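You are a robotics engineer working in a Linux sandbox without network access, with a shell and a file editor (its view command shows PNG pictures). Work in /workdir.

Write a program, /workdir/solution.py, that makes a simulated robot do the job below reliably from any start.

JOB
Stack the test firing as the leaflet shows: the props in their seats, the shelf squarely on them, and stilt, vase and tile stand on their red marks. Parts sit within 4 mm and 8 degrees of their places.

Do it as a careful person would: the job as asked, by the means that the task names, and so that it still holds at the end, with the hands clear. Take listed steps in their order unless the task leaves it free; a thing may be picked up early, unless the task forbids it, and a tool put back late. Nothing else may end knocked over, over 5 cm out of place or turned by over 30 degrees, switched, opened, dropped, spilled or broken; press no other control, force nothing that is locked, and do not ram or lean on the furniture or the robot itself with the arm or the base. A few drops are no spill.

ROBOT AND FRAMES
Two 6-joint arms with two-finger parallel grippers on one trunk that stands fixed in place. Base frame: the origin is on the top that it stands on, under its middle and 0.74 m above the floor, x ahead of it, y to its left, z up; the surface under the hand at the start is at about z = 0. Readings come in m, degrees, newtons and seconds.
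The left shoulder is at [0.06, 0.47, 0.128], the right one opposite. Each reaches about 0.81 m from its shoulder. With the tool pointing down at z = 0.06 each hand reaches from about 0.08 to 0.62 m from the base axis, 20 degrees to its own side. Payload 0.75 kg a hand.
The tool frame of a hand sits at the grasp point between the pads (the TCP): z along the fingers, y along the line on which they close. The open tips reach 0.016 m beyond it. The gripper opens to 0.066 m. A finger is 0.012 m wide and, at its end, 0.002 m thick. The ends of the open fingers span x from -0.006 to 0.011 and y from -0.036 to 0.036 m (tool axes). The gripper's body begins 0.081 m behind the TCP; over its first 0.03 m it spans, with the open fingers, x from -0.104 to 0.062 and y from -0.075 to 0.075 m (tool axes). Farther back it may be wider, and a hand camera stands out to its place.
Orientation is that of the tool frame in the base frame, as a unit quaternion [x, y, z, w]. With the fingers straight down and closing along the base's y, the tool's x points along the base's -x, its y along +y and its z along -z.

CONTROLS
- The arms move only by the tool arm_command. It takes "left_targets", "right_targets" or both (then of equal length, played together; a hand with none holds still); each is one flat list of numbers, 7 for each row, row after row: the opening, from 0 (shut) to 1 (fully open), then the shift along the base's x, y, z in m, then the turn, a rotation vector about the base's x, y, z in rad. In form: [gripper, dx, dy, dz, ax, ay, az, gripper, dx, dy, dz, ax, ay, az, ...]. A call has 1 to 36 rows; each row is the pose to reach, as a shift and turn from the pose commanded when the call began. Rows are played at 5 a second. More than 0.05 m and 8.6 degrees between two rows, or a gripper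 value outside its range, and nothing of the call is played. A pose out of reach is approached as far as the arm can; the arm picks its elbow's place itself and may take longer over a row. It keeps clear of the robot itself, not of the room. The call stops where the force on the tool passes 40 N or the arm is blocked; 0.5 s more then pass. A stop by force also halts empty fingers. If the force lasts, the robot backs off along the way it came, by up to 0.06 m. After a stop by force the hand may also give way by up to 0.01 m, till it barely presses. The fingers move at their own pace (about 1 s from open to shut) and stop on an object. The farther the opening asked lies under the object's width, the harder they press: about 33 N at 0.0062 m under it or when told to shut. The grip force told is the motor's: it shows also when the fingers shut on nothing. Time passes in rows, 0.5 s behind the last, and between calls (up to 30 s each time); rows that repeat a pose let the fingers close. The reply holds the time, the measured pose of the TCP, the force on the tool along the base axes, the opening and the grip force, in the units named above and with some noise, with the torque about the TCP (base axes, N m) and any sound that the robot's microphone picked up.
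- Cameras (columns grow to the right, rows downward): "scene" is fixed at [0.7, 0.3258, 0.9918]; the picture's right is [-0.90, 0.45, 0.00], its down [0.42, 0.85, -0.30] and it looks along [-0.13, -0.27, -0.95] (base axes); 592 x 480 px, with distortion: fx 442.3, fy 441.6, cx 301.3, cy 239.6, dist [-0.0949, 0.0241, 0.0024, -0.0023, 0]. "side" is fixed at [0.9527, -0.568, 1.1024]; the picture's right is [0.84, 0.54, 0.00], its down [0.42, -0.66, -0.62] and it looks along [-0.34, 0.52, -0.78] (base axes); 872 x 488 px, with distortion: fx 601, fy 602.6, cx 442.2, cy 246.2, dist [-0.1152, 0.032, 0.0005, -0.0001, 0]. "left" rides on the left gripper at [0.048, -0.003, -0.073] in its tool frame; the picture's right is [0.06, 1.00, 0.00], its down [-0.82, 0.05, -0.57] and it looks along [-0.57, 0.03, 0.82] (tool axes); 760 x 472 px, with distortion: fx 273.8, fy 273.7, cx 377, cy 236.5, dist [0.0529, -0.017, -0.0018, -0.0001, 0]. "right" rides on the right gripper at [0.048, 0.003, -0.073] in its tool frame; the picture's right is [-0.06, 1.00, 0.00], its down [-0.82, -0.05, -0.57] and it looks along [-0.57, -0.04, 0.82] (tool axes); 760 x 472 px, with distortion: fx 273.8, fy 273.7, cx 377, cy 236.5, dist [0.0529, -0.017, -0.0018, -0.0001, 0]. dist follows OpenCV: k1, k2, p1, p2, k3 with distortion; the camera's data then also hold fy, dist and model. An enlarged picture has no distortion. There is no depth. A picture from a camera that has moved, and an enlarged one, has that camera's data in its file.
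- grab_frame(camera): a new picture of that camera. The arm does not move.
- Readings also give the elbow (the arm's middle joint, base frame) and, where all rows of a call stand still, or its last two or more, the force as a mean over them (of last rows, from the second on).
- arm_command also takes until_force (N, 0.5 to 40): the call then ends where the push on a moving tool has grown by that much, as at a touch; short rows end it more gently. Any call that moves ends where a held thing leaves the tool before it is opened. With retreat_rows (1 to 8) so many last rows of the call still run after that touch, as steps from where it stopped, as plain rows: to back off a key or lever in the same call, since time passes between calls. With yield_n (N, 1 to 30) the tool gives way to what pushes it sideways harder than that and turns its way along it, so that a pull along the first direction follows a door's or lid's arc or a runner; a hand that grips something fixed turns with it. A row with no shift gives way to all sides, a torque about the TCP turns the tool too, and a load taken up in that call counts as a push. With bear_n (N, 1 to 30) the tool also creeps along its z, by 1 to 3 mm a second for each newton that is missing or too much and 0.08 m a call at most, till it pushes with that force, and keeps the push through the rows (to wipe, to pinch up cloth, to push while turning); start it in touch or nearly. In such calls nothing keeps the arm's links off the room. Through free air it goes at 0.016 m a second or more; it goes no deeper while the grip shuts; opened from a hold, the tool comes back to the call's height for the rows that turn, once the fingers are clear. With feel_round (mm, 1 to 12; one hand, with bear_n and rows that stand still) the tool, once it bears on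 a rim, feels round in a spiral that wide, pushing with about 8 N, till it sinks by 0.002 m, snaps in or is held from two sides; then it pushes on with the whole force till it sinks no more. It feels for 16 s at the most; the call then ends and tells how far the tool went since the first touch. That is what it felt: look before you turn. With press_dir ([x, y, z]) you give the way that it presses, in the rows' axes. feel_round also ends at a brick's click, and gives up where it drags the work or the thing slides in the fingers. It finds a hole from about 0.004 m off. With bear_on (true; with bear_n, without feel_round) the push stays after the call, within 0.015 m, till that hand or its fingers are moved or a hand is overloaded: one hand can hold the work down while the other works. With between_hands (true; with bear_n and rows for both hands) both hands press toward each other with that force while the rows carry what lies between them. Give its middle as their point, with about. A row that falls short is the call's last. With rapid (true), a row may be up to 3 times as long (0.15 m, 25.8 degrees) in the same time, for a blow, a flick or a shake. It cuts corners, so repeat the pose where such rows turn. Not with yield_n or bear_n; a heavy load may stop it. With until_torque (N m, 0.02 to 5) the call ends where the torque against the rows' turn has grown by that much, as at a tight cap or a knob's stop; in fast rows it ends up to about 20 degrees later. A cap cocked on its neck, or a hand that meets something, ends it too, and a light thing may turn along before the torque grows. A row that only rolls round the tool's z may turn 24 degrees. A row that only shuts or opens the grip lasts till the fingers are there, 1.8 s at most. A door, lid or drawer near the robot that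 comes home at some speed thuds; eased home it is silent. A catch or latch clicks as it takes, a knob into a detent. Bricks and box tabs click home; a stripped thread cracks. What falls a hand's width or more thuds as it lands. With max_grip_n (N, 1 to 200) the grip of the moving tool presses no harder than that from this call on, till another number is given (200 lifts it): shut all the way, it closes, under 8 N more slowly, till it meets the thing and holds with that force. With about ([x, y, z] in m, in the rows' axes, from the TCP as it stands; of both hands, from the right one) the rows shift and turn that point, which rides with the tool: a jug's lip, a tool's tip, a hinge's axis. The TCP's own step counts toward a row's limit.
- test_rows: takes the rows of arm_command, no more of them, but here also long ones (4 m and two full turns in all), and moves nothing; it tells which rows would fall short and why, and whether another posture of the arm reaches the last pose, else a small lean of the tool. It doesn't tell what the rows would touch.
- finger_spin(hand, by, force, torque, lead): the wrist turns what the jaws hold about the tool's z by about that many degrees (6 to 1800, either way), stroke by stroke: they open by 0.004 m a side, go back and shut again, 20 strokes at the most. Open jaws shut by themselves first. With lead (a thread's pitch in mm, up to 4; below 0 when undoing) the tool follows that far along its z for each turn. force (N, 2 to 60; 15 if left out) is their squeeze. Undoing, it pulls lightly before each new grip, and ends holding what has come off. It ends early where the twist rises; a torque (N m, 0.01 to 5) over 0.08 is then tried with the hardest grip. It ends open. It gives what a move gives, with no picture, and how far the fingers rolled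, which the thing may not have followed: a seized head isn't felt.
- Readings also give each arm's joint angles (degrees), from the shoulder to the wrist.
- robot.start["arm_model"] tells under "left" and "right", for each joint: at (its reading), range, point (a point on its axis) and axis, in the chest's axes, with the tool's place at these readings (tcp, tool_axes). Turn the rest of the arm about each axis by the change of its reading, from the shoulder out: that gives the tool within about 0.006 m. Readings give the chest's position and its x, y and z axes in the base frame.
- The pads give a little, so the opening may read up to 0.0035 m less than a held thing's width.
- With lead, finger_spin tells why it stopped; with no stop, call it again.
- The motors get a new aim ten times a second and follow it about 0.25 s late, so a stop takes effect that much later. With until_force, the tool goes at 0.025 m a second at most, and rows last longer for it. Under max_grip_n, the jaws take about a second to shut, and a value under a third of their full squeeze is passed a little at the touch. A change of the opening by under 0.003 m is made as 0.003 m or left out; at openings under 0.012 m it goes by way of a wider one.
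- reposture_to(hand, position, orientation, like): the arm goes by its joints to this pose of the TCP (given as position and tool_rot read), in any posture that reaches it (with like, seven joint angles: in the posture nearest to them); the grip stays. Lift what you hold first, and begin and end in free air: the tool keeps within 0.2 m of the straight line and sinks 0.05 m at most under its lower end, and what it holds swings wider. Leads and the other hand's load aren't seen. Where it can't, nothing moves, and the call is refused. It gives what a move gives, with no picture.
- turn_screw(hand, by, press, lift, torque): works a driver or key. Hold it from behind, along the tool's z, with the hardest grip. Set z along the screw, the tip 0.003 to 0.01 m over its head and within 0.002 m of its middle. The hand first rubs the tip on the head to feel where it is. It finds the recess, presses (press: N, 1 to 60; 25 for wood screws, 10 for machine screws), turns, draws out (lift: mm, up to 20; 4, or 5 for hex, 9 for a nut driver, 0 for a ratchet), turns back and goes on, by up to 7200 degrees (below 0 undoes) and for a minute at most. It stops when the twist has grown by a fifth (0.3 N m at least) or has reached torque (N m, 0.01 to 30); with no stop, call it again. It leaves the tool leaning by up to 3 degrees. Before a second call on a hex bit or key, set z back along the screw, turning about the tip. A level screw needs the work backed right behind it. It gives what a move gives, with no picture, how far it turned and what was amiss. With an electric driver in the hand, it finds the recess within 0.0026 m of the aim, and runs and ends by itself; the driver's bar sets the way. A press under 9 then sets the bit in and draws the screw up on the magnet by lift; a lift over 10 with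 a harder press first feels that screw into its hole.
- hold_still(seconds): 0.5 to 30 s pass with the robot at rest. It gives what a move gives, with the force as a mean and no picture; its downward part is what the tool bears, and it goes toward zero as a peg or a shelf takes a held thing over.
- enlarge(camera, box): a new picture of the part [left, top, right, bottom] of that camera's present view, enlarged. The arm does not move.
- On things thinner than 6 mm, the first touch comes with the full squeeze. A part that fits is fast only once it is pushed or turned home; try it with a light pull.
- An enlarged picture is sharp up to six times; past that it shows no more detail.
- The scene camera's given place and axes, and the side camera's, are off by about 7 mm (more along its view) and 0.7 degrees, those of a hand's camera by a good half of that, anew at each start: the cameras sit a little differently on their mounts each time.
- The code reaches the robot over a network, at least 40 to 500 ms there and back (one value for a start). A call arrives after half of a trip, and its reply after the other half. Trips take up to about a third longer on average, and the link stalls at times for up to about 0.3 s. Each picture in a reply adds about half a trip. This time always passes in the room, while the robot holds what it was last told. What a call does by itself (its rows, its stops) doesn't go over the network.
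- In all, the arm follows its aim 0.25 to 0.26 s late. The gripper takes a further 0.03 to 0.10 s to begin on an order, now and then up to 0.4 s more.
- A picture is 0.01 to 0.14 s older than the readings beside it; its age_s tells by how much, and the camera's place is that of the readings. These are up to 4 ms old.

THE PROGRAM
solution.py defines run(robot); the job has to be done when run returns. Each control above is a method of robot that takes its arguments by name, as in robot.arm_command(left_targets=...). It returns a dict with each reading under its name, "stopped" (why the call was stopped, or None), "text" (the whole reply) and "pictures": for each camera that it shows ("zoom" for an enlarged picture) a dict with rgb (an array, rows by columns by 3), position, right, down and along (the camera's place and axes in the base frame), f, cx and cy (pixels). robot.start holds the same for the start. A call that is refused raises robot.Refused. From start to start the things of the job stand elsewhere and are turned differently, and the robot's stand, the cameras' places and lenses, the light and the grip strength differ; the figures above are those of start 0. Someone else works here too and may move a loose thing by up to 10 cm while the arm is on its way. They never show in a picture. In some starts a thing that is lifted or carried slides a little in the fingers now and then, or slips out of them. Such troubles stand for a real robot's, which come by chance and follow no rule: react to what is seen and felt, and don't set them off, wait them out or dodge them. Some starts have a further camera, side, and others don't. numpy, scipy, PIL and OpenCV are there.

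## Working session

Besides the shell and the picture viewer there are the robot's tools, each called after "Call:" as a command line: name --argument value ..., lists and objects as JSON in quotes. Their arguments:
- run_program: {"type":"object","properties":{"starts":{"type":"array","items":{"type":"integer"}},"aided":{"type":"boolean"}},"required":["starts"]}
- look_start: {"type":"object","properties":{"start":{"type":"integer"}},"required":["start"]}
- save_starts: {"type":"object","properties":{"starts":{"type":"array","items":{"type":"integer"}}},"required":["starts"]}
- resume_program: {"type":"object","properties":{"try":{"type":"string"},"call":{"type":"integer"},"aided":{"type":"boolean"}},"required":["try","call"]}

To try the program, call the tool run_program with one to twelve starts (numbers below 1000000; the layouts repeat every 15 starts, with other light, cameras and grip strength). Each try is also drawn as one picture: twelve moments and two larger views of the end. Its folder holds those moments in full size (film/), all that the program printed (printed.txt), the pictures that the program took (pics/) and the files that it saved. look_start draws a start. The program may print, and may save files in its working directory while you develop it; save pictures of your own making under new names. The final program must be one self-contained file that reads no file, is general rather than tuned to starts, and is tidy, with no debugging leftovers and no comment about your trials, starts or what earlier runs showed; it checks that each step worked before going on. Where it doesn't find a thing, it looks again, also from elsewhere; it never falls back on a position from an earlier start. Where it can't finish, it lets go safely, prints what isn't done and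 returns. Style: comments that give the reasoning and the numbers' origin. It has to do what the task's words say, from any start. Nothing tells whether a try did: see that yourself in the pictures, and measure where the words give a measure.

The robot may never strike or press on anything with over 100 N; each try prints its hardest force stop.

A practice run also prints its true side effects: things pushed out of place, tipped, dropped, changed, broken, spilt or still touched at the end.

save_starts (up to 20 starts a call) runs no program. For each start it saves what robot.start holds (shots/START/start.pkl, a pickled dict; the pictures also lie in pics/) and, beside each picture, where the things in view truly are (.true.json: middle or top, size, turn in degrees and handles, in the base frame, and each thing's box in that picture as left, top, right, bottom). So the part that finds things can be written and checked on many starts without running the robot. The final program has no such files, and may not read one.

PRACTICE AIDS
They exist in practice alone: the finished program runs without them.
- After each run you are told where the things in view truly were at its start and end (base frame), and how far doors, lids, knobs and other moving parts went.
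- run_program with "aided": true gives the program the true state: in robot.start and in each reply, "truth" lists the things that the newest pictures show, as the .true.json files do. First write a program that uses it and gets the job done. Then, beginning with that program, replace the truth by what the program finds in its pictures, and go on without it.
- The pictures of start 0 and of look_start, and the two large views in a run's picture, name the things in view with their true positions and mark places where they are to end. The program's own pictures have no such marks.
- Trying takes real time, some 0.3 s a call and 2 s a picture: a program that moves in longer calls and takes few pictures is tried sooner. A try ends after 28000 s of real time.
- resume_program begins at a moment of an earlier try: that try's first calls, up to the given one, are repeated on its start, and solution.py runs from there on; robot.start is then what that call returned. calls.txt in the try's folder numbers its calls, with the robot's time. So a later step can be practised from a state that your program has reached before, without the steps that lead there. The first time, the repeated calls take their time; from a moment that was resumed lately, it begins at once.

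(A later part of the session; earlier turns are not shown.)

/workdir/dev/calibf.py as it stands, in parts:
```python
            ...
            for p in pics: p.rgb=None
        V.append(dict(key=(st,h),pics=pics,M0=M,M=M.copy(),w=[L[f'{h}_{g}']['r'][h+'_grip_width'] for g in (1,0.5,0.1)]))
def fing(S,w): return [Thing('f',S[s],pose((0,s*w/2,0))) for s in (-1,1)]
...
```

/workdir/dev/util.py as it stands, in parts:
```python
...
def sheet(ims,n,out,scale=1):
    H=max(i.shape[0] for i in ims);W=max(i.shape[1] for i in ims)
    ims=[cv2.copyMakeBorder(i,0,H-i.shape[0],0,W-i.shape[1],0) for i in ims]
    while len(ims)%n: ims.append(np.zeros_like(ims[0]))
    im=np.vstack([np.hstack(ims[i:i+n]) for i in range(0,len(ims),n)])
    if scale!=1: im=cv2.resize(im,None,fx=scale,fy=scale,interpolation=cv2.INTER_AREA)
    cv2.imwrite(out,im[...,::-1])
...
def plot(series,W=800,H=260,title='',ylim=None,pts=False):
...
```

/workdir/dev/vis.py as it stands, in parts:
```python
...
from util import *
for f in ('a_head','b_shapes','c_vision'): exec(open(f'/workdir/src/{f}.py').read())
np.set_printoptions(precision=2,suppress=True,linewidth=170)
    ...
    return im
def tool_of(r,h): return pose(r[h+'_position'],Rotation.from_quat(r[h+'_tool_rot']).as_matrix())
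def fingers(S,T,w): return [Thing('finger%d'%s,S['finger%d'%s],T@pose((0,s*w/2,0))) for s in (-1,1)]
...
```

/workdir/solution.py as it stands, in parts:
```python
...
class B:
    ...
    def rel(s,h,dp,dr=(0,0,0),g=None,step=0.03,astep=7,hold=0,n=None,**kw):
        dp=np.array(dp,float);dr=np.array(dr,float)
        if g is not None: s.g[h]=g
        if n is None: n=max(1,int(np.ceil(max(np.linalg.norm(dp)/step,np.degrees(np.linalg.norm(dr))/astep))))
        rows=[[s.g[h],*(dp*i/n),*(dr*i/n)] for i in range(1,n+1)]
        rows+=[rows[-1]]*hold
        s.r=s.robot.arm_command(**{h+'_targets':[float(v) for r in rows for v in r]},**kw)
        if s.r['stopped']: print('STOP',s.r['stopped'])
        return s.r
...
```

View /workdir/v/a.png

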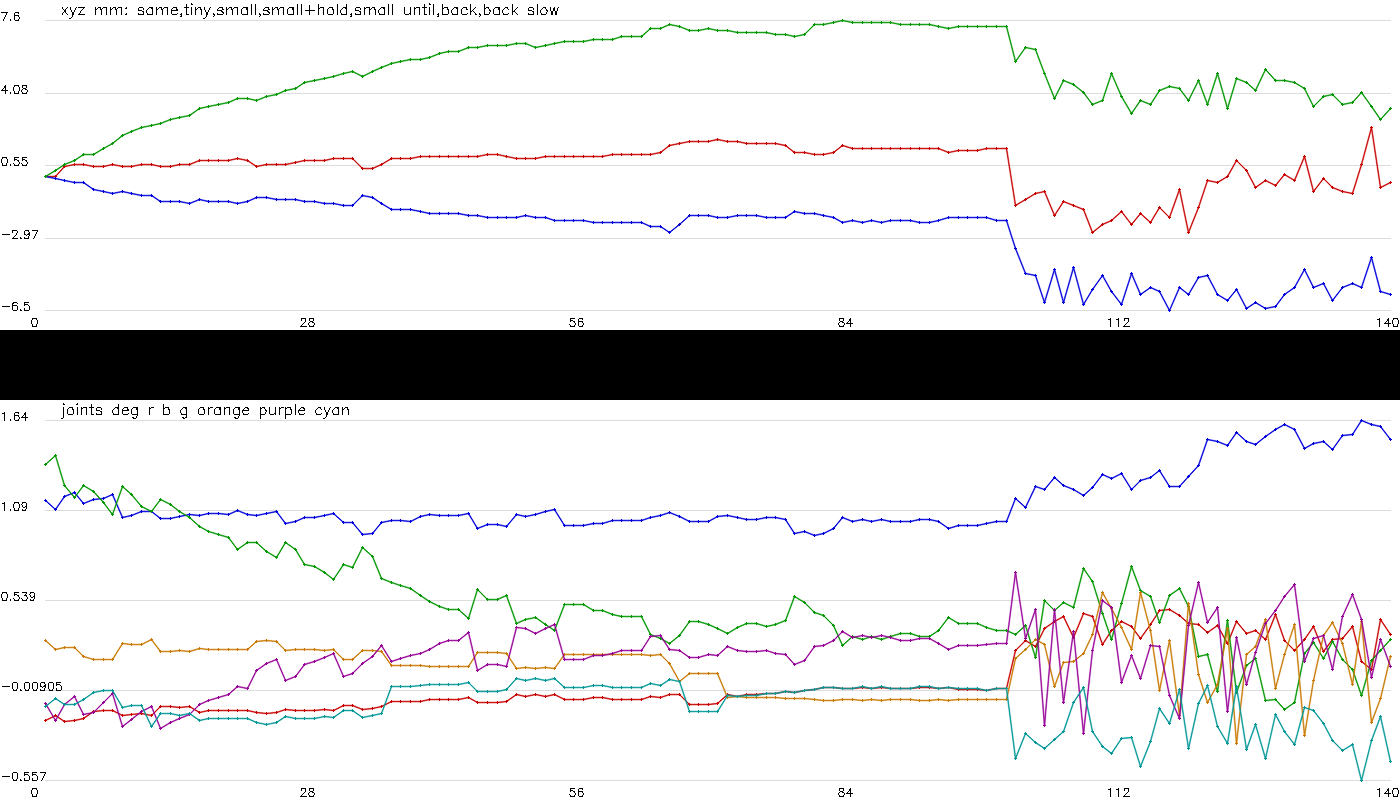

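```bash
cd /workdir && cp -r src dev/src_old && sed -i "s#/workdir/src/#/workdir/dev/src_old/#" dev/vis.py && cat > src/a_head.py <<'EOF'
"""Stack the test firing as its leaflet shows.

The leaflet's order is: stilt on the slab's red ring, bowl on the stilt, three
props in their seats, shelf on the props, vase on the shelf's red ring, stand on
its red oblong, and the two tiles in the stand.

The arms are soft and their readings are off by degrees, while seats and slots
leave about a millimetre. So every move is steered by the hand's own camera,
which sees fingers, part and target in one picture.
"""
import itertools

import cv2
import numpy as np
from scipy.spatial.transform import Rotation

MM = 1e-3
DEG = np.pi / 180
UP = np.array([0.0, 0.0, 1.0])


class Trouble(Exception):
    """A step did not go as planned, and the robot has to look again."""


# ---------------------------------------------------------------------------
# Poses are 4 x 4 matrices, in metres. A step is a shift and a rotation vector.
# ---------------------------------------------------------------------------
def pose(p=(0, 0, 0), R=None):
    T = np.eye(4)
    T[:3, 3] = p
    if R is not None:
        T[:3, :3] = R
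    return T


def inv(T):
    return pose(-T[:3, :3].T @ T[:3, 3], T[:3, :3].T)


def apply(T, points):
    return np.asarray(points) @ T[:3, :3].T + T[:3, 3]


def turn(rotvec):
    return Rotation.from_rotvec(rotvec).as_matrix()


def rot_y(a):
    c, s = np.cos(a), np.sin(a)
    return np.array([[c, 0, s], [0, 1, 0], [-s, 0, c]])


def rot_z(a):
    c, s = np.cos(a), np.sin(a)
    return np.array([[c, -s, 0], [s, c, 0], [0, 0, 1]])


def nudged(T, step):
    """T shifted by step[:3] and turned about its own origin by step[3:]."""
    return pose(T[:3, 3] + step[:3], turn(step[3:]) @ T[:3, :3])


def step_between(A, B):
    """The step that nudges A onto B."""
    spin = Rotation.from_matrix(B[:3, :3] @ A[:3, :3].T).as_rotvec()
    return np.r_[B[:3, 3] - A[:3, 3], spin]


def shifted(T, shift):
    return pose(T[:3, 3] + shift, T[:3, :3])


def spun(T, angle):
    """T turned about the vertical through its origin."""
    return pose(T[:3, 3], rot_z(angle) @ T[:3, :3])


def yaw_of(T):
    return np.arctan2(T[1, 0] - T[0, 1], T[0, 0] + T[1, 1])


def lean_of(T):
    return np.arccos(np.clip(T[2, 2], -1, 1))


def wrap(a, period=2 * np.pi):
    return (a + period / 2) % period - period / 2


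def norm(v):
    return np.linalg.norm(v, axis=-1)


def doubt(across, up, lean, yaw):
    """Standard deviations of a step, from mm and degrees."""
    return np.array([across * MM] * 2 + [up * MM] + [lean * DEG] * 2 + [yaw * DEG])


EOF
cat > src/d_arm.py <<'EOF'
# ---------------------------------------------------------------------------
# The arms. Link sizes and ranges are those of robot.start["arm_model"].
# ---------------------------------------------------------------------------
UPPER_ARM, FOREARM, HAND_LENGTH = np.hypot(0.3, 0.06), 0.3, 0.1998
ELBOW_BEND = np.arctan2(0.06, 0.3)
FULL_REACH = UPPER_ARM + FOREARM
FULL_OPENING = 66 * MM
# The wrist keeps some 20 degrees off its straight posture, where it would flip.
JOINT_LOW = np.array([-170, -100, 4, -130, 18, -168]) * DEG
JOINT_HIGH = np.array([170, 68, 170, 130, 122, 168]) * DEG
# Half the width of each joint's friction band, measured by slow reversals.
FRICTION = np.array([0.25, 0.75, 0.5, 0.1, 0.2, 0.3]) * DEG
# Sag of each joint for a metre of level lever to the elbow, wrist and hand.
SAG = np.array([[0, 0, 0], [0.8, 0.6, 1.0], [0, 0.6, 1.0],
                [0, 0, 10], [0, 0, 4], [0, 0, 10]]) * DEG
HAND_WEIGHT_AT = np.array([-0.015, 0, -0.1])


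class Arm:
    """Moves one arm so that its readings, not its aims, follow a path."""

    def __init__(self, robot, name):
        self.robot, self.name = robot, name
        self.side = 1 if name == "right" else -1
        self.shoulder = np.add(robot.start["chest position"],
                               robot.start["arm_model"][name]["point"][1])
        self.read(robot.start)
        self.opening = 1.0
        # For each joint: the sag beyond the model, and the friction band.
        self.give = np.c_[np.zeros(6), FRICTION]
        self.give_cov = np.array([np.diag([(0.3 * DEG) ** 2, (0.3 * f) ** 2]) for f in FRICTION])
        self.aimed = self.forward(self.resting_aim(self.q))

    def frames(self, q):
        """The tool's pose, and each joint's place and axis."""
        waist = rot_z(self.side * q[0])
        fore = waist @ rot_y(q[1] + q[2])
        rolled = fore @ rot_z(self.side * q[3])
        R = rolled @ rot_y(q[4]) @ rot_z(self.side * q[5])
        elbow = self.shoulder + UPPER_ARM * waist @ rot_y(q[1] + ELBOW_BEND)[:, 2]
        wrist = elbow + FOREARM * fore[:, 2]
        places = np.array([self.shoulder, self.shoulder, elbow, wrist, wrist, wrist])
        axes = np.array([self.side * UP, waist[:, 1], waist[:, 1],
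                         self.side * fore[:, 2], rolled[:, 1], self.side * R[:, 2]])
        return pose(wrist + HAND_LENGTH * R[:, 2], R), places, axes

    def forward(self, q):
        return self.frames(q)[0]

    def to_wrist(self, T):
        return T[:3, 3] - HAND_LENGTH * T[:3, 2] - self.shoulder

    def inverse(self, T):
        """The joints, elbow up, that come nearest to a pose."""
        x, y, z = self.to_wrist(T)
        span = min(np.sqrt(x * x + y * y + z * z), FULL_REACH - 1e-6)
        lift = np.arccos((UPPER_ARM ** 2 + span ** 2 - FOREARM ** 2) / (2 * UPPER_ARM * span))
        fold = np.arccos((span ** 2 - UPPER_ARM ** 2 - FOREARM ** 2) / (2 * UPPER_ARM * FOREARM))
        waist, upper = np.arctan2(y, x), np.arctan2(np.hypot(x, y), z) - lift
        M = (rot_z(waist) @ rot_y(upper + fold)).T @ T[:3, :3]
        return np.array([self.side * waist, upper - ELBOW_BEND, fold + ELBOW_BEND,
                         self.side * np.arctan2(M[1, 2], M[0, 2]), np.arccos(M[2, 2]),
                         self.side * np.arctan2(M[2, 1], -M[2, 0])])

    def read(self, reply):
        R = Rotation.from_quat(reply[self.name + "_tool_rot"]).as_matrix()
        self.told = pose(reply[self.name + "_position"], R)
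        self.q = self.inverse(self.told)
        self.width = reply[self.name + "_grip_width"]

    def sag(self, q):
        T, places, axes = self.frames(q)
        weights = np.array([places[2], places[3], apply(T, HAND_WEIGHT_AT)])
        moments = np.cross(weights - places[:, None], -UP)
        return ((moments * axes[:, None]).sum(2) * SAG).sum(1)

    def resting_aim(self, q):
        """The aim that holds the joints at q with no strain on their friction."""
        return q - self.sag(q) - self.give[:, 0]

    def play(self, aims):
        """Send tool poses as rows, 36 a call."""
        for first in range(0, len(aims), 36):
            batch = aims[first:first + 36]
            rows = [[self.opening, *step_between(self.aimed, T)] for T in batch]
            reply = self.robot.arm_command(**{self.name + "_targets": np.ravel(rows).tolist()})
            self.read(reply)
            self.aimed = batch[-1]
            if reply["stopped"]:
                self.aimed = self.forward(self.resting_aim(self.q))
                self.give_cov[:, 0, 0] += (0.5 * DEG) ** 2
                raise Trouble(f"the {self.name} arm stopped: {reply['stopped']}")

    def follow(self, path, free=True):
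        """Follow joint readings, one a row. `free` says that nothing is touched.

        A joint moves only once its aim leads by the friction band, so the lead
        is added while it moves and taken off at the end, which stops its creep.
        """
        travel = np.abs(path[-1] - self.q).max()
        lead, last, aims = np.zeros(6), self.q, []
        for q in path:
            lead, last = np.clip(lead + (q - last) / (0.05 * DEG), -1, 1), q
            aims.append(self.forward(self.resting_aim(q) + lead * self.give[:, 1]))
        self.play(aims + [aims[-1]] * 2 + [self.forward(self.resting_aim(path[-1]))])
        # The miss at the end tells sag and friction, by a Kalman step for each joint.
        self.give_cov[:, 0, 0] += (0.02 * DEG + 0.005 * travel) ** 2
        for j in np.flatnonzero((np.abs(lead) > 0.9) & free):
            row = np.array([1, -lead[j]])
            gain = self.give_cov[j] @ row / (row @ self.give_cov[j] @ row + (0.12 * DEG) ** 2)
            self.give[j] += gain * (self.q[j] - path[-1][j])
            self.give_cov[j] -= np.outer(gain, row @ self.give_cov[j])

    def set_fingers(self, width):
        """Open or shut to a width; five rows are the second that this takes."""
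        self.opening = float(np.clip(width / FULL_OPENING, 0, 1))
        self.play([self.aimed] * 5)

    def settle_aim(self):
        """Make the aim known exactly: rows only ever tell its change."""
        self.aimed = self.forward(self.resting_aim(self.q))
        self.read(self.robot.reposture_to(
            hand=self.name, position=self.aimed[:3, 3].tolist(),
            orientation=Rotation.from_matrix(self.aimed[:3, :3]).as_quat().tolist()))


def eased(count):
    """Fractions of a move, row by row, that start and end gently."""
    return (1 - np.cos(np.pi * np.arange(1, count + 1) / count)) / 2


def hand_axes(heading, tilt):
    """Fingers closing level, tilted from straight down to point along heading."""
    return rot_z(heading) @ rot_y(np.pi - tilt)


EOF
cat > dev/e6.py <<'EOF'
import pickle
def run(robot):
    rng=np.random.default_rng(1); LOG=[]
    arms={n:Arm(robot,n) for n in('left','right')}
    def jmove(a,T,tag):
        q1=a.inverse(T); q0=a.q; d=step_between(a.told,T)
        n=int(np.ceil(1.6*max(norm(d[:3])/0.03,np.abs(q1-q0).sum()/(8*DEG))))+2
        go(a,[q0+(q1-q0)*f for f in eased(n)],tag)
    def go(a,path,tag):
        g=a.give.copy(); q0=a.q.copy(); R=[]
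        f=robot.arm_command
        a.follow(path); r=a.last
        LOG.append(dict(h=a.name,tag=tag,q0=q0,path=np.array(path),give=g,q=a.q.copy(),jr=np.delete(r[a.name+'_joint angles'],2)*DEG,sag=a.sag(path[-1]),err=step_between(a.forward(path[-1]),a.told)))
    rd=Arm.read
    def read(s,r): s.last=r; rd(s,r)
    Arm.read=read
    for n,a in arms.items():
        jmove(a,pose((0.33,-a.side*0.55,0.24),hand_axes(0,0)),'park'); a.settle_aim()
    for n,a in arms.items():
        s=-a.side
        for P,az,t in (((0.5,0.28,0.17),-20,0),((0.42,0.16,0.17),0,0),((0.45,0.02,0.2),-55,35),((0.42,0.02,0.19),-90,60),((0.37,0.2,0.17),-90,20),((0.5,0.2,0.16),-120,30),((0.40,0.12,0.18),0,30)):
            T=pose((P[0],s*P[1],P[2]),hand_axes(s*az*DEG,t*DEG))
            if norm(a.to_wrist(T))>0.59: print('far',P,norm(a.to_wrist(T)))
            jmove(a,T,'big')
            for k in range(12):
                amp=(8,2,1)[k%3]*MM
                T2=nudged(T,np.r_[rng.normal(0,amp/2,3),rng.normal(0,0.4*DEG,3)]) if k%3==0 else nudged(a.told,np.r_[rng.normal(0,amp/2,3),rng.normal(0,0.2*DEG,3)])
                q1=a.inverse(T2); q0=a.q
                go(a,[q0+(q1-q0)*f for f in eased(3)],'s%d'%(k%3))
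        jmove(a,pose((0.33,-a.side*0.55,0.24),hand_axes(0,0)),'park')
    pickle.dump(LOG,open('log.pkl','wb'))
    for tag in('big','s0','s1','s2'):
        e=np.array([l['err'] for l in LOG if l['tag']==tag]); print(tag,(np.sqrt((e**2).mean(0))/doubt(1,1,1,1)).round(2))
    for a in arms.values(): print((a.give.T/DEG).round(2))
EOF
cat src/a_head.py src/d_arm.py dev/e6.py > solution.py; python -c "
exec(open('solution.py').read())
print(hand_axes(0,0).round(2), hand_axes(0,0.5).round(2))"
```

```text
[[-1.  0.  0.]
 [ 0.  1.  0.]
 [-0.  0. -1.]] [[-0.88  0.    0.48]
 [ 0.    1.    0.  ]
 [-0.48  0.   -0.88]]
```

Call:
run_program --starts '[3,7]' --aided true

```text
start 3: the program ran to its end; ended at 520 s after 199 calls; force stops 0; side effects: none; picture: runs/012_start3/film.png
truly, at the start (base frame, m): kiln prop middle [0.54, -0.205, 0.044], turned 90.0 degrees; kiln prop middle [0.528, -0.143, 0.044], turned 90.0 degrees; kiln prop middle [0.54, -0.081, 0.044], turned 90.0 degrees; crown stilt middle [0.54, 0.25, 0.019], turned 90.0 degrees; glazed tea bowl middle [0.54, 0.345, 0.03], turned 90.0 degrees; slotted kiln shelf middle [0.4, 0.325, 0.047], turned 90.0 degrees; glazed bud vase middle [0.385, -0.2, 0.047], turned 90.0 degrees; tile stand middle [0.457, -0.11, 0.021], turned 90.0 degrees; dipped test tile middle [0.37, -0.06, 0.042], turned 90.0 degrees; dipped test tile middle [0.37, -0.12, 0.042], turned 90.0 degrees; test firing leaflet middle [0.167, 0.009, 0.133], turned 89.0 degrees; kiln floor slab middle [0.435, 0.09, 0.027], turned 90.0 degrees; kiln ware board middle [0.455, 0.09, 0.021], turned 90.0 degrees
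truly, at the end (base frame, m): kiln prop middle [0.54, -0.205, 0.044], turned 90.0 degrees; kiln prop middle [0.528, -0.143, 0.044], turned 90.0 degrees; kiln prop middle [0.54, -0.081, 0.044], turned 90.0 degrees; crown stilt middle [0.54, 0.25, 0.019], turned 90.0 degrees; glazed tea bowl middle [0.54, 0.345, 0.03], turned 90.0 degrees; slotted kiln shelf middle [0.4, 0.325, 0.047], turned 90.0 degrees; glazed bud vase middle [0.385, -0.2, 0.047], turned 90.0 degrees; tile stand middle [0.457, -0.11, 0.021], turned 90.0 degrees; dipped test tile middle [0.37, -0.06, 0.042], turned 90.0 degrees; dipped test tile middle [0.37, -0.12, 0.042], turned 90.0 degrees
big [1.13 0.77 1.83 0.19 0.39 0.25]
s0 [0.85 0.81 1.17 0.2  0.22 0.15]
s1 [0.65 0.66 1.03 0.17 0.17 0.16]
s2 [0.74 0.54 0.87 0.18 0.16 0.12]
[[-0.   -0.2   0.14 -0.04  0.09  0.23]
 [ 0.29  0.69  0.47  0.09 -0.01  0.24]]
[[ 0.02 -0.16 -0.01 -0.07 -0.16  0.1 ]
 [ 0.35  0.69  0.4   0.09  0.11  0.24]]

start 7: the program ran to its end; ended at 478 s after 199 calls; force stops 0; side effects: none; picture: runs/012_start7/film.png
truly, at the start (base frame, m): kiln prop middle [0.54, -0.205, 0.044], turned 90.0 degrees; kiln prop middle [0.528, -0.143, 0.044], turned 90.0 degrees; kiln prop middle [0.54, -0.081, 0.044], turned 90.0 degrees; crown stilt middle [0.54, 0.25, 0.019], turned 90.0 degrees; glazed tea bowl middle [0.54, 0.345, 0.03], turned 90.0 degrees; slotted kiln shelf middle [0.4, 0.325, 0.047], turned 90.0 degrees; glazed bud vase middle [0.385, -0.2, 0.047], turned 90.0 degrees; tile stand middle [0.457, -0.11, 0.021], turned 90.0 degrees; dipped test tile middle [0.37, -0.06, 0.042], turned 90.0 degrees; dipped test tile middle [0.37, -0.12, 0.042], turned 90.0 degrees; test firing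 leaflet middle [0.188, 0.105, 0.133], turned 90.0 degrees; kiln floor slab middle [0.435, 0.09, 0.027], turned 90.0 degrees; kiln ware board middle [0.455, 0.09, 0.021], turned 90.0 degrees
truly, at the end (base frame, m): kiln prop middle [0.54, -0.205, 0.044], turned 90.0 degrees; kiln prop middle [0.528, -0.143, 0.044], turned 90.0 degrees; kiln prop middle [0.54, -0.081, 0.044], turned 90.0 degrees; crown stilt middle [0.54, 0.25, 0.019], turned 90.0 degrees; glazed tea bowl middle [0.54, 0.345, 0.03], turned 90.0 degrees; slotted kiln shelf middle [0.4, 0.325, 0.047], turned 90.0 degrees; glazed bud vase middle [0.385, -0.2, 0.047], turned 90.0 degrees; tile stand middle [0.457, -0.11, 0.021], turned 90.0 degrees; dipped test tile middle [0.37, -0.06, 0.042], turned 90.0 degrees; dipped test tile middle [0.37, -0.12, 0.042], turned 90.0 degrees
big [1.48 0.91 1.79 0.25 0.36 0.28]
s0 [0.91 1.08 1.29 0.17 0.22 0.18]
s1 [0.82 0.8  1.08 0.19 0.2  0.17]
s2 [0.55 0.75 0.96 0.18 0.18 0.14]
[[-0.   -0.04 -0.09 -0.1  -0.09  0.21]
 [ 0.35  0.63  0.37  0.08  0.03  0.24]]
[[-0.11 -0.16  0.04 -0.13 -0.03 -0.27]
 [ 0.28  0.67  0.45  0.13  0.07  0.29]]
```

```bash
cd /workdir/dev && cat > t6.py <<'EOF'
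from util import *
exec(open('../src/a_head.py').read()); exec(open('../src/d_arm.py').read())
np.set_printoptions(precision=2,suppress=True,linewidth=170)
class R: start=pickle.load(open('../shots/3/start.pkl','rb'))
arms={n:Arm(R,n) for n in('left','right')}
ims=[]
for st in (3,7):
  LOG=pickle.load(open(f'../runs/012_start{st}/log.pkl','rb'))
  print('jr-q',np.std([l['jr']-l['q'] for l in LOG],0)/DEG,np.mean([l['jr']-l['q'] for l in LOG],0)/DEG)
  for h in arms:
    L=[l for l in LOG if l['h']==h][1:]; a=arms[h]; rows=[]
    for l in L:
        lead=np.zeros(6); last=l['q0']
        for q in l['path']: lead,last=np.clip(lead+(q-last)/(0.05*DEG),-1,1),q
        cmd=q-l['sag']-l['give'][:,0]+lead*l['give'][:,1]
        T,pl,ax=a.frames(q); W=np.array([pl[2],pl[3],apply(T,HAND_WEIGHT_AT),apply(T,[0,0,-0.2])+T[:3,0]*0.1]); lev=(np.cross(W-pl[:,None],-UP)*ax[:,None]).sum(2)
        rows.append((lead,(l['jr']-cmd)/DEG,(q-l['q0'])/DEG,lev,(l['jr']-q)/DEG))
    lead,y,dq,lev,err=map(np.array,zip(*rows))
    res=np.zeros_like(y)
    for j in range(6):
        m=np.abs(lead[:,j])>0.9
        A=np.c_[-lead[:,j],np.clip(dq[:,j],-1,1),lev[:,j,{0:[],1:[0,1,2],2:[1,2],3:[2],4:[2],5:[2]}[j]],np.ones(len(y))]
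        c=np.linalg.lstsq(A[m],y[m,j],rcond=None)[0]; res[:,j]=(y[:,j]-A@c)*m
        print(st,h,j,c,'res',res[m,j].std().round(3),'err',err[m,j].std().round(3),'still',(err[~m,j]).std().round(3),(~m).sum())
    print(np.corrcoef(res.T)[np.triu_indices(6,1)], 'lag1',[np.corrcoef(res[1:,j],res[:-1,j])[0,1].round(2) for j in range(6)])
    if h=='left':
        for j in (0,1,2,4): m=np.abs(dq[:,j])<1.5; ims.append(plot([(dq[m,j],dq[m,j]+err[m,j]),([-1.5,1.5],[-1.5,1.5])],W=400,H=350,pts=True,title=f'{st} joint {j}'))
sheet(ims,4,'../v/a.png')
EOF
python t6.py
```

```text
jr-q [0.04 0.05 0.08 0.08 0.08 0.08] [-0.01  0.14 -0.17 -0.02  0.06 -0.04]
3 left 0 [ 0.29 -0.03 -0.05] res 0.079 err 0.091 still 0.044 15
3 left 1 [ 0.7  -0.   -2.71  5.    1.43 -1.3 ] res 0.146 err 0.174 still 0.045 8
3 left 2 [ 0.5   0.06 -7.43  0.67  2.36] res 0.203 err 0.23 still 0.166 7
3 left 3 [ 0.08 -0.05  5.   -0.03] res 0.124 err 0.166 still 0.08 6
3 left 4 [0.04 0.1  4.56 0.05] res 0.188 err 0.225 still 0.173 12
3 left 5 [   0.19   -0.09 -103.07   -0.01] res 0.159 err 0.188 still 0.148 9
[-0.27  0.11 -0.32 -0.08  0.3  -0.64  0.1   0.54 -0.07 -0.   -0.54 -0.09 -0.03 -0.33  0.11] lag1 [np.float64(0.05), np.float64(0.1), np.float64(0.16), np.float64(0.08), np.float64(0.12), np.float64(-0.07)]
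3 right 0 [ 0.37  0.03 -0.05] res 0.084 err 0.094 still 0.04 18
3 right 1 [ 0.72  0.04 -0.33  1.66  2.46 -0.64] res 0.124 err 0.163 still 0.061 11
3 right 2 [ 0.4   0.01 -0.84 -0.11  0.66] res 0.172 err 0.199 still 0.094 8
3 right 3 [ 0.1  -0.01  6.25 -0.  ] res 0.149 err 0.19 still 0.133 8
3 right 4 [ 0.1  -0.01  4.56  0.02] res 0.151 err 0.177 still 0.263 4
3 right 5 [  0.23  -0.07 -26.2   -0.05] res 0.152 err 0.185 still 0.108 6
[ 0.   -0.03 -0.43  0.04  0.34 -0.56 -0.03  0.13  0.08  0.12 -0.28 -0.09 -0.09 -0.52  0.04] lag1 [np.float64(0.2), np.float64(-0.09), np.float64(0.14), np.float64(0.32), np.float64(0.06), np.float64(0.22)]
jr-q [0.04 0.05 0.07 0.08 0.08 0.08] [ 0.01  0.09 -0.09 -0.02  0.03 -0.03]
7 left 0 [ 0.36  0.03 -0.02] res 0.094 err 0.111 still 0.034 15
7 left 1 [ 0.65  0.02  6.92 -3.99  0.48  1.7 ] res 0.134 err 0.172 still 0.073 7
7 left 2 [ 0.38 -0.02  9.17  3.25 -3.33] res 0.193 err 0.233 still 0.127 6
7 left 3 [0.08 0.01 6.12 0.  ] res 0.136 err 0.172 still 0.105 9
7 left 4 [0.07 0.08 2.7  0.  ] res 0.183 err 0.202 still 0.303 9
7 left 5 [   0.2    -0.08 -299.1    -0.08] res 0.169 err 0.207 still 0.126 11
[ 0.25 -0.22 -0.11  0.03  0.37 -0.61  0.04  0.07  0.18  0.05 -0.22 -0.24 -0.19 -0.45  0.07] lag1 [np.float64(0.13), np.float64(0.2), np.float64(-0.01), np.float64(-0.04), np.float64(0.07), np.float64(0.14)]
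7 right 0 [ 0.27 -0.01  0.01] res 0.095 err 0.103 still 0.041 18
7 right 1 [ 0.67 -0.01  0.92  0.29  2.85 -0.52] res 0.13 err 0.155 still 0.044 13
7 right 2 [ 0.43 -0.01 -3.87 -2.08  2.41] res 0.208 err 0.241 still 0.053 9
7 right 3 [ 0.1  -0.05  4.07 -0.06] res 0.115 err 0.166 still 0.063 7
7 right 4 [ 0.06 -0.03  4.07 -0.08] res 0.231 err 0.26 still 0.063 3
7 right 5 [  0.27  -0.06 224.14  -0.04] res 0.171 err 0.188 still 0.108 7
[ 0.02 -0.   -0.18 -0.03  0.55 -0.56  0.19  0.2   0.05 -0.13 -0.58 -0.03  0.09 -0.29 -0.1 ] lag1 [np.float64(0.14), np.float64(-0.01), np.float64(-0.02), np.float64(0.18), np.float64(0.01), np.float64(0.28)]
```

View /workdir/v/a.png

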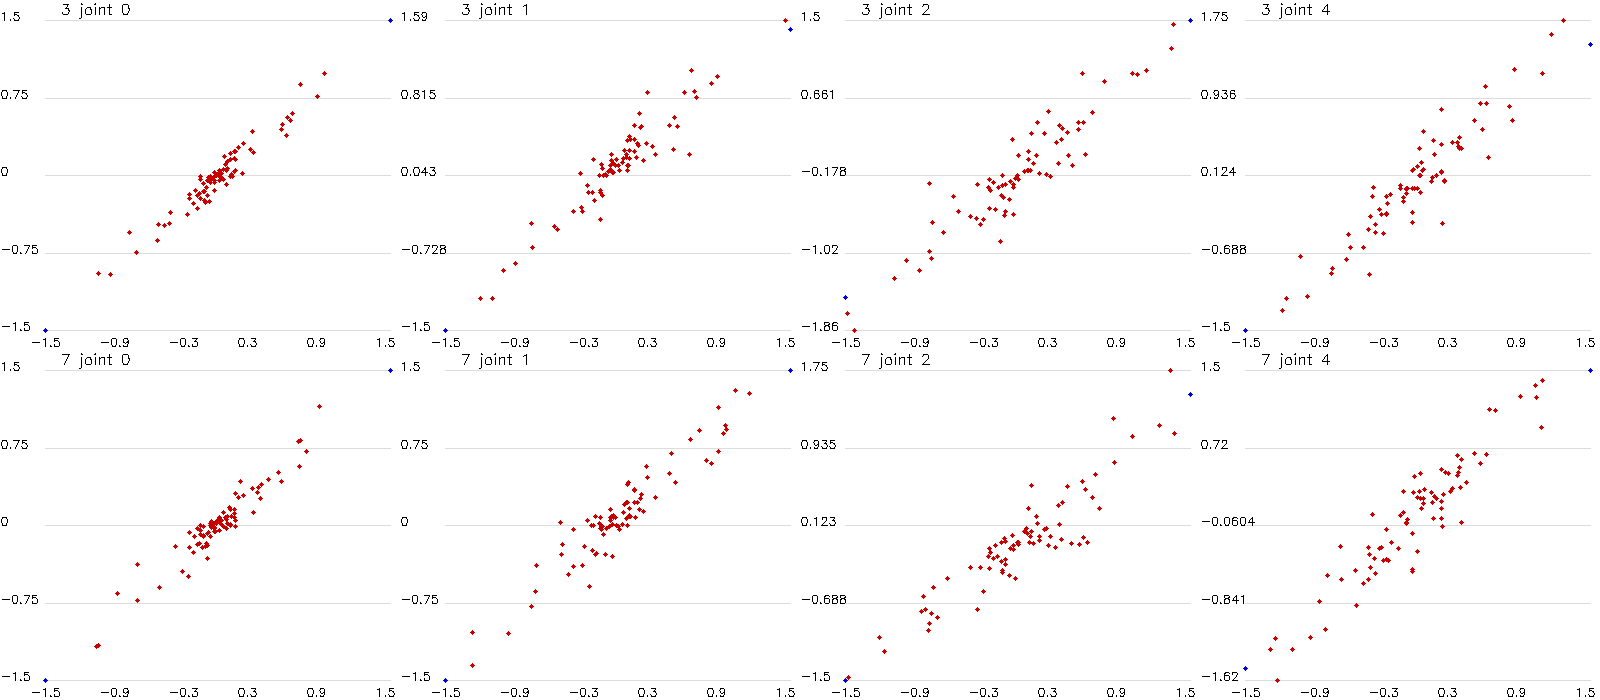

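```bash
cd /workdir/dev && cat > t7.py <<'EOF'
exec(open('vis.py').read())
import glob
for d in ('003','004','005'):
    print(d,sorted(glob.glob(f'../runs/{d}_start7/pics/*.png'))[-12:])
EOF
python t7.py | cut -c1-700; python - <<'EOF'
import cv2
im=cv2.imread('/workdir/v/leaf.png'); print(im.shape)
c=im[740:945,1330:1570]; cv2.imwrite('/workdir/v/a.png',cv2.resize(c,None,fx=5,fy=5,interpolation=cv2.INTER_CUBIC))
EOF
```

```text
003 ['../runs/003_start7/pics/000_left.png', '../runs/003_start7/pics/000_right.png', '../runs/003_start7/pics/000_scene.png', '../runs/003_start7/pics/000_side.png']
004 ['../runs/004_start7/pics/000_left.png', '../runs/004_start7/pics/000_right.png', '../runs/004_start7/pics/000_scene.png', '../runs/004_start7/pics/000_side.png', '../runs/004_start7/pics/002_zoom.png']
005 ['../runs/005_start7/pics/010_zoom.png', '../runs/005_start7/pics/011_zoom.png', '../runs/005_start7/pics/013_zoom.png', '../runs/005_start7/pics/014_zoom.png', '../runs/005_start7/pics/015_zoom.png', '../runs/005_start7/pics/016_zoom.png', '../runs/005_start7/pics/017_zoom.png', '../runs/005_start7/pics/018_zoom.png', '../runs/005_start7/pics/019_zoom.png', '../runs/005_start7/pics/020_zoom.png', '../runs/005_start7/pics/021_zoom.png', '../runs/005_start7/pics/022_zoom.png']
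(966, 1776, 3)
```

View /workdir/v/a.png

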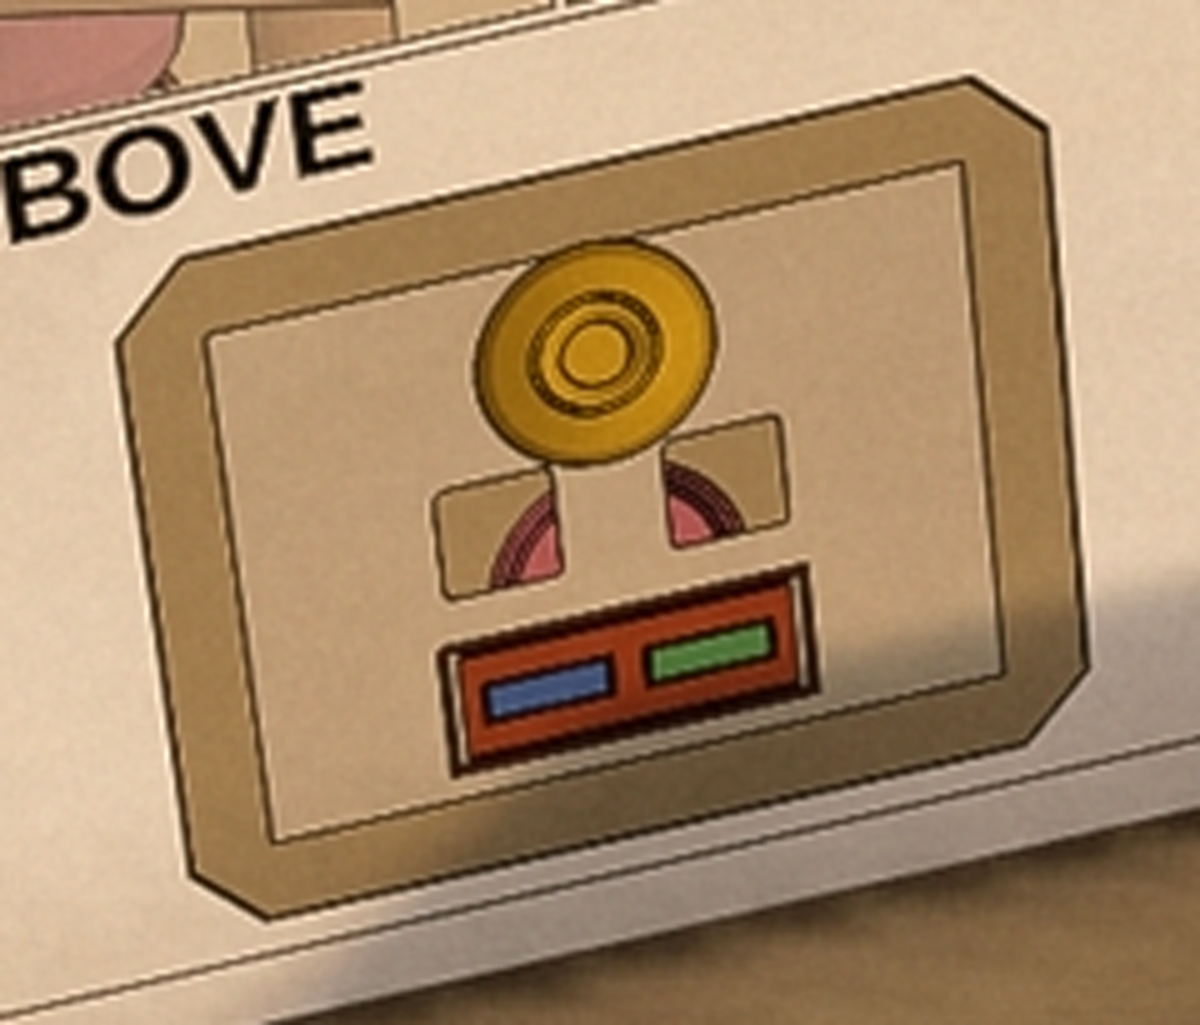

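```bash
cd /workdir/dev && python - <<'EOF'
import cv2,numpy as np
np.set_printoptions(precision=1,suppress=True)
px=np.array([(185,259),(970,77),(1047,128),(1088,668),(1026,744),(268,919),(192,875),(117,342)],float)
W=np.array([(-80,-85),(-80,85),(-65,100),(65,100),(80,85),(80,-85),(65,-100),(-65,-100)],float)
H,_=cv2.findHomography(px,W)
f=lambda p:cv2.perspectiveTransform(np.array([p],float),H)[0]
print(f(px)-W)
s=f([(206,337),(962,161),(1003,673),(274,843)]); print(s,s.mean(0))
print('vase',f([(595,353)]),'tiles',f([(548,689),(711,651)]))
EOF
```

```text
[[-0.1  0.8]
 [-0.3 -0.3]
 [ 0.3  0.2]
 [-0.  -0. ]
 [ 0.1  0. ]
 [-0.   0.1]
 [-0.1 -0.1]
 [ 0.2 -0.7]]
[[-61.3 -81.9]
 [-61.6  81.6]
 [ 61.4  81.2]
 [ 61.7 -81.4]] [ 0.1 -0.1]
vase [[-36.9  -0.2]] tiles [[ 39.8 -18.1]
 [ 39.7  18. ]]
```

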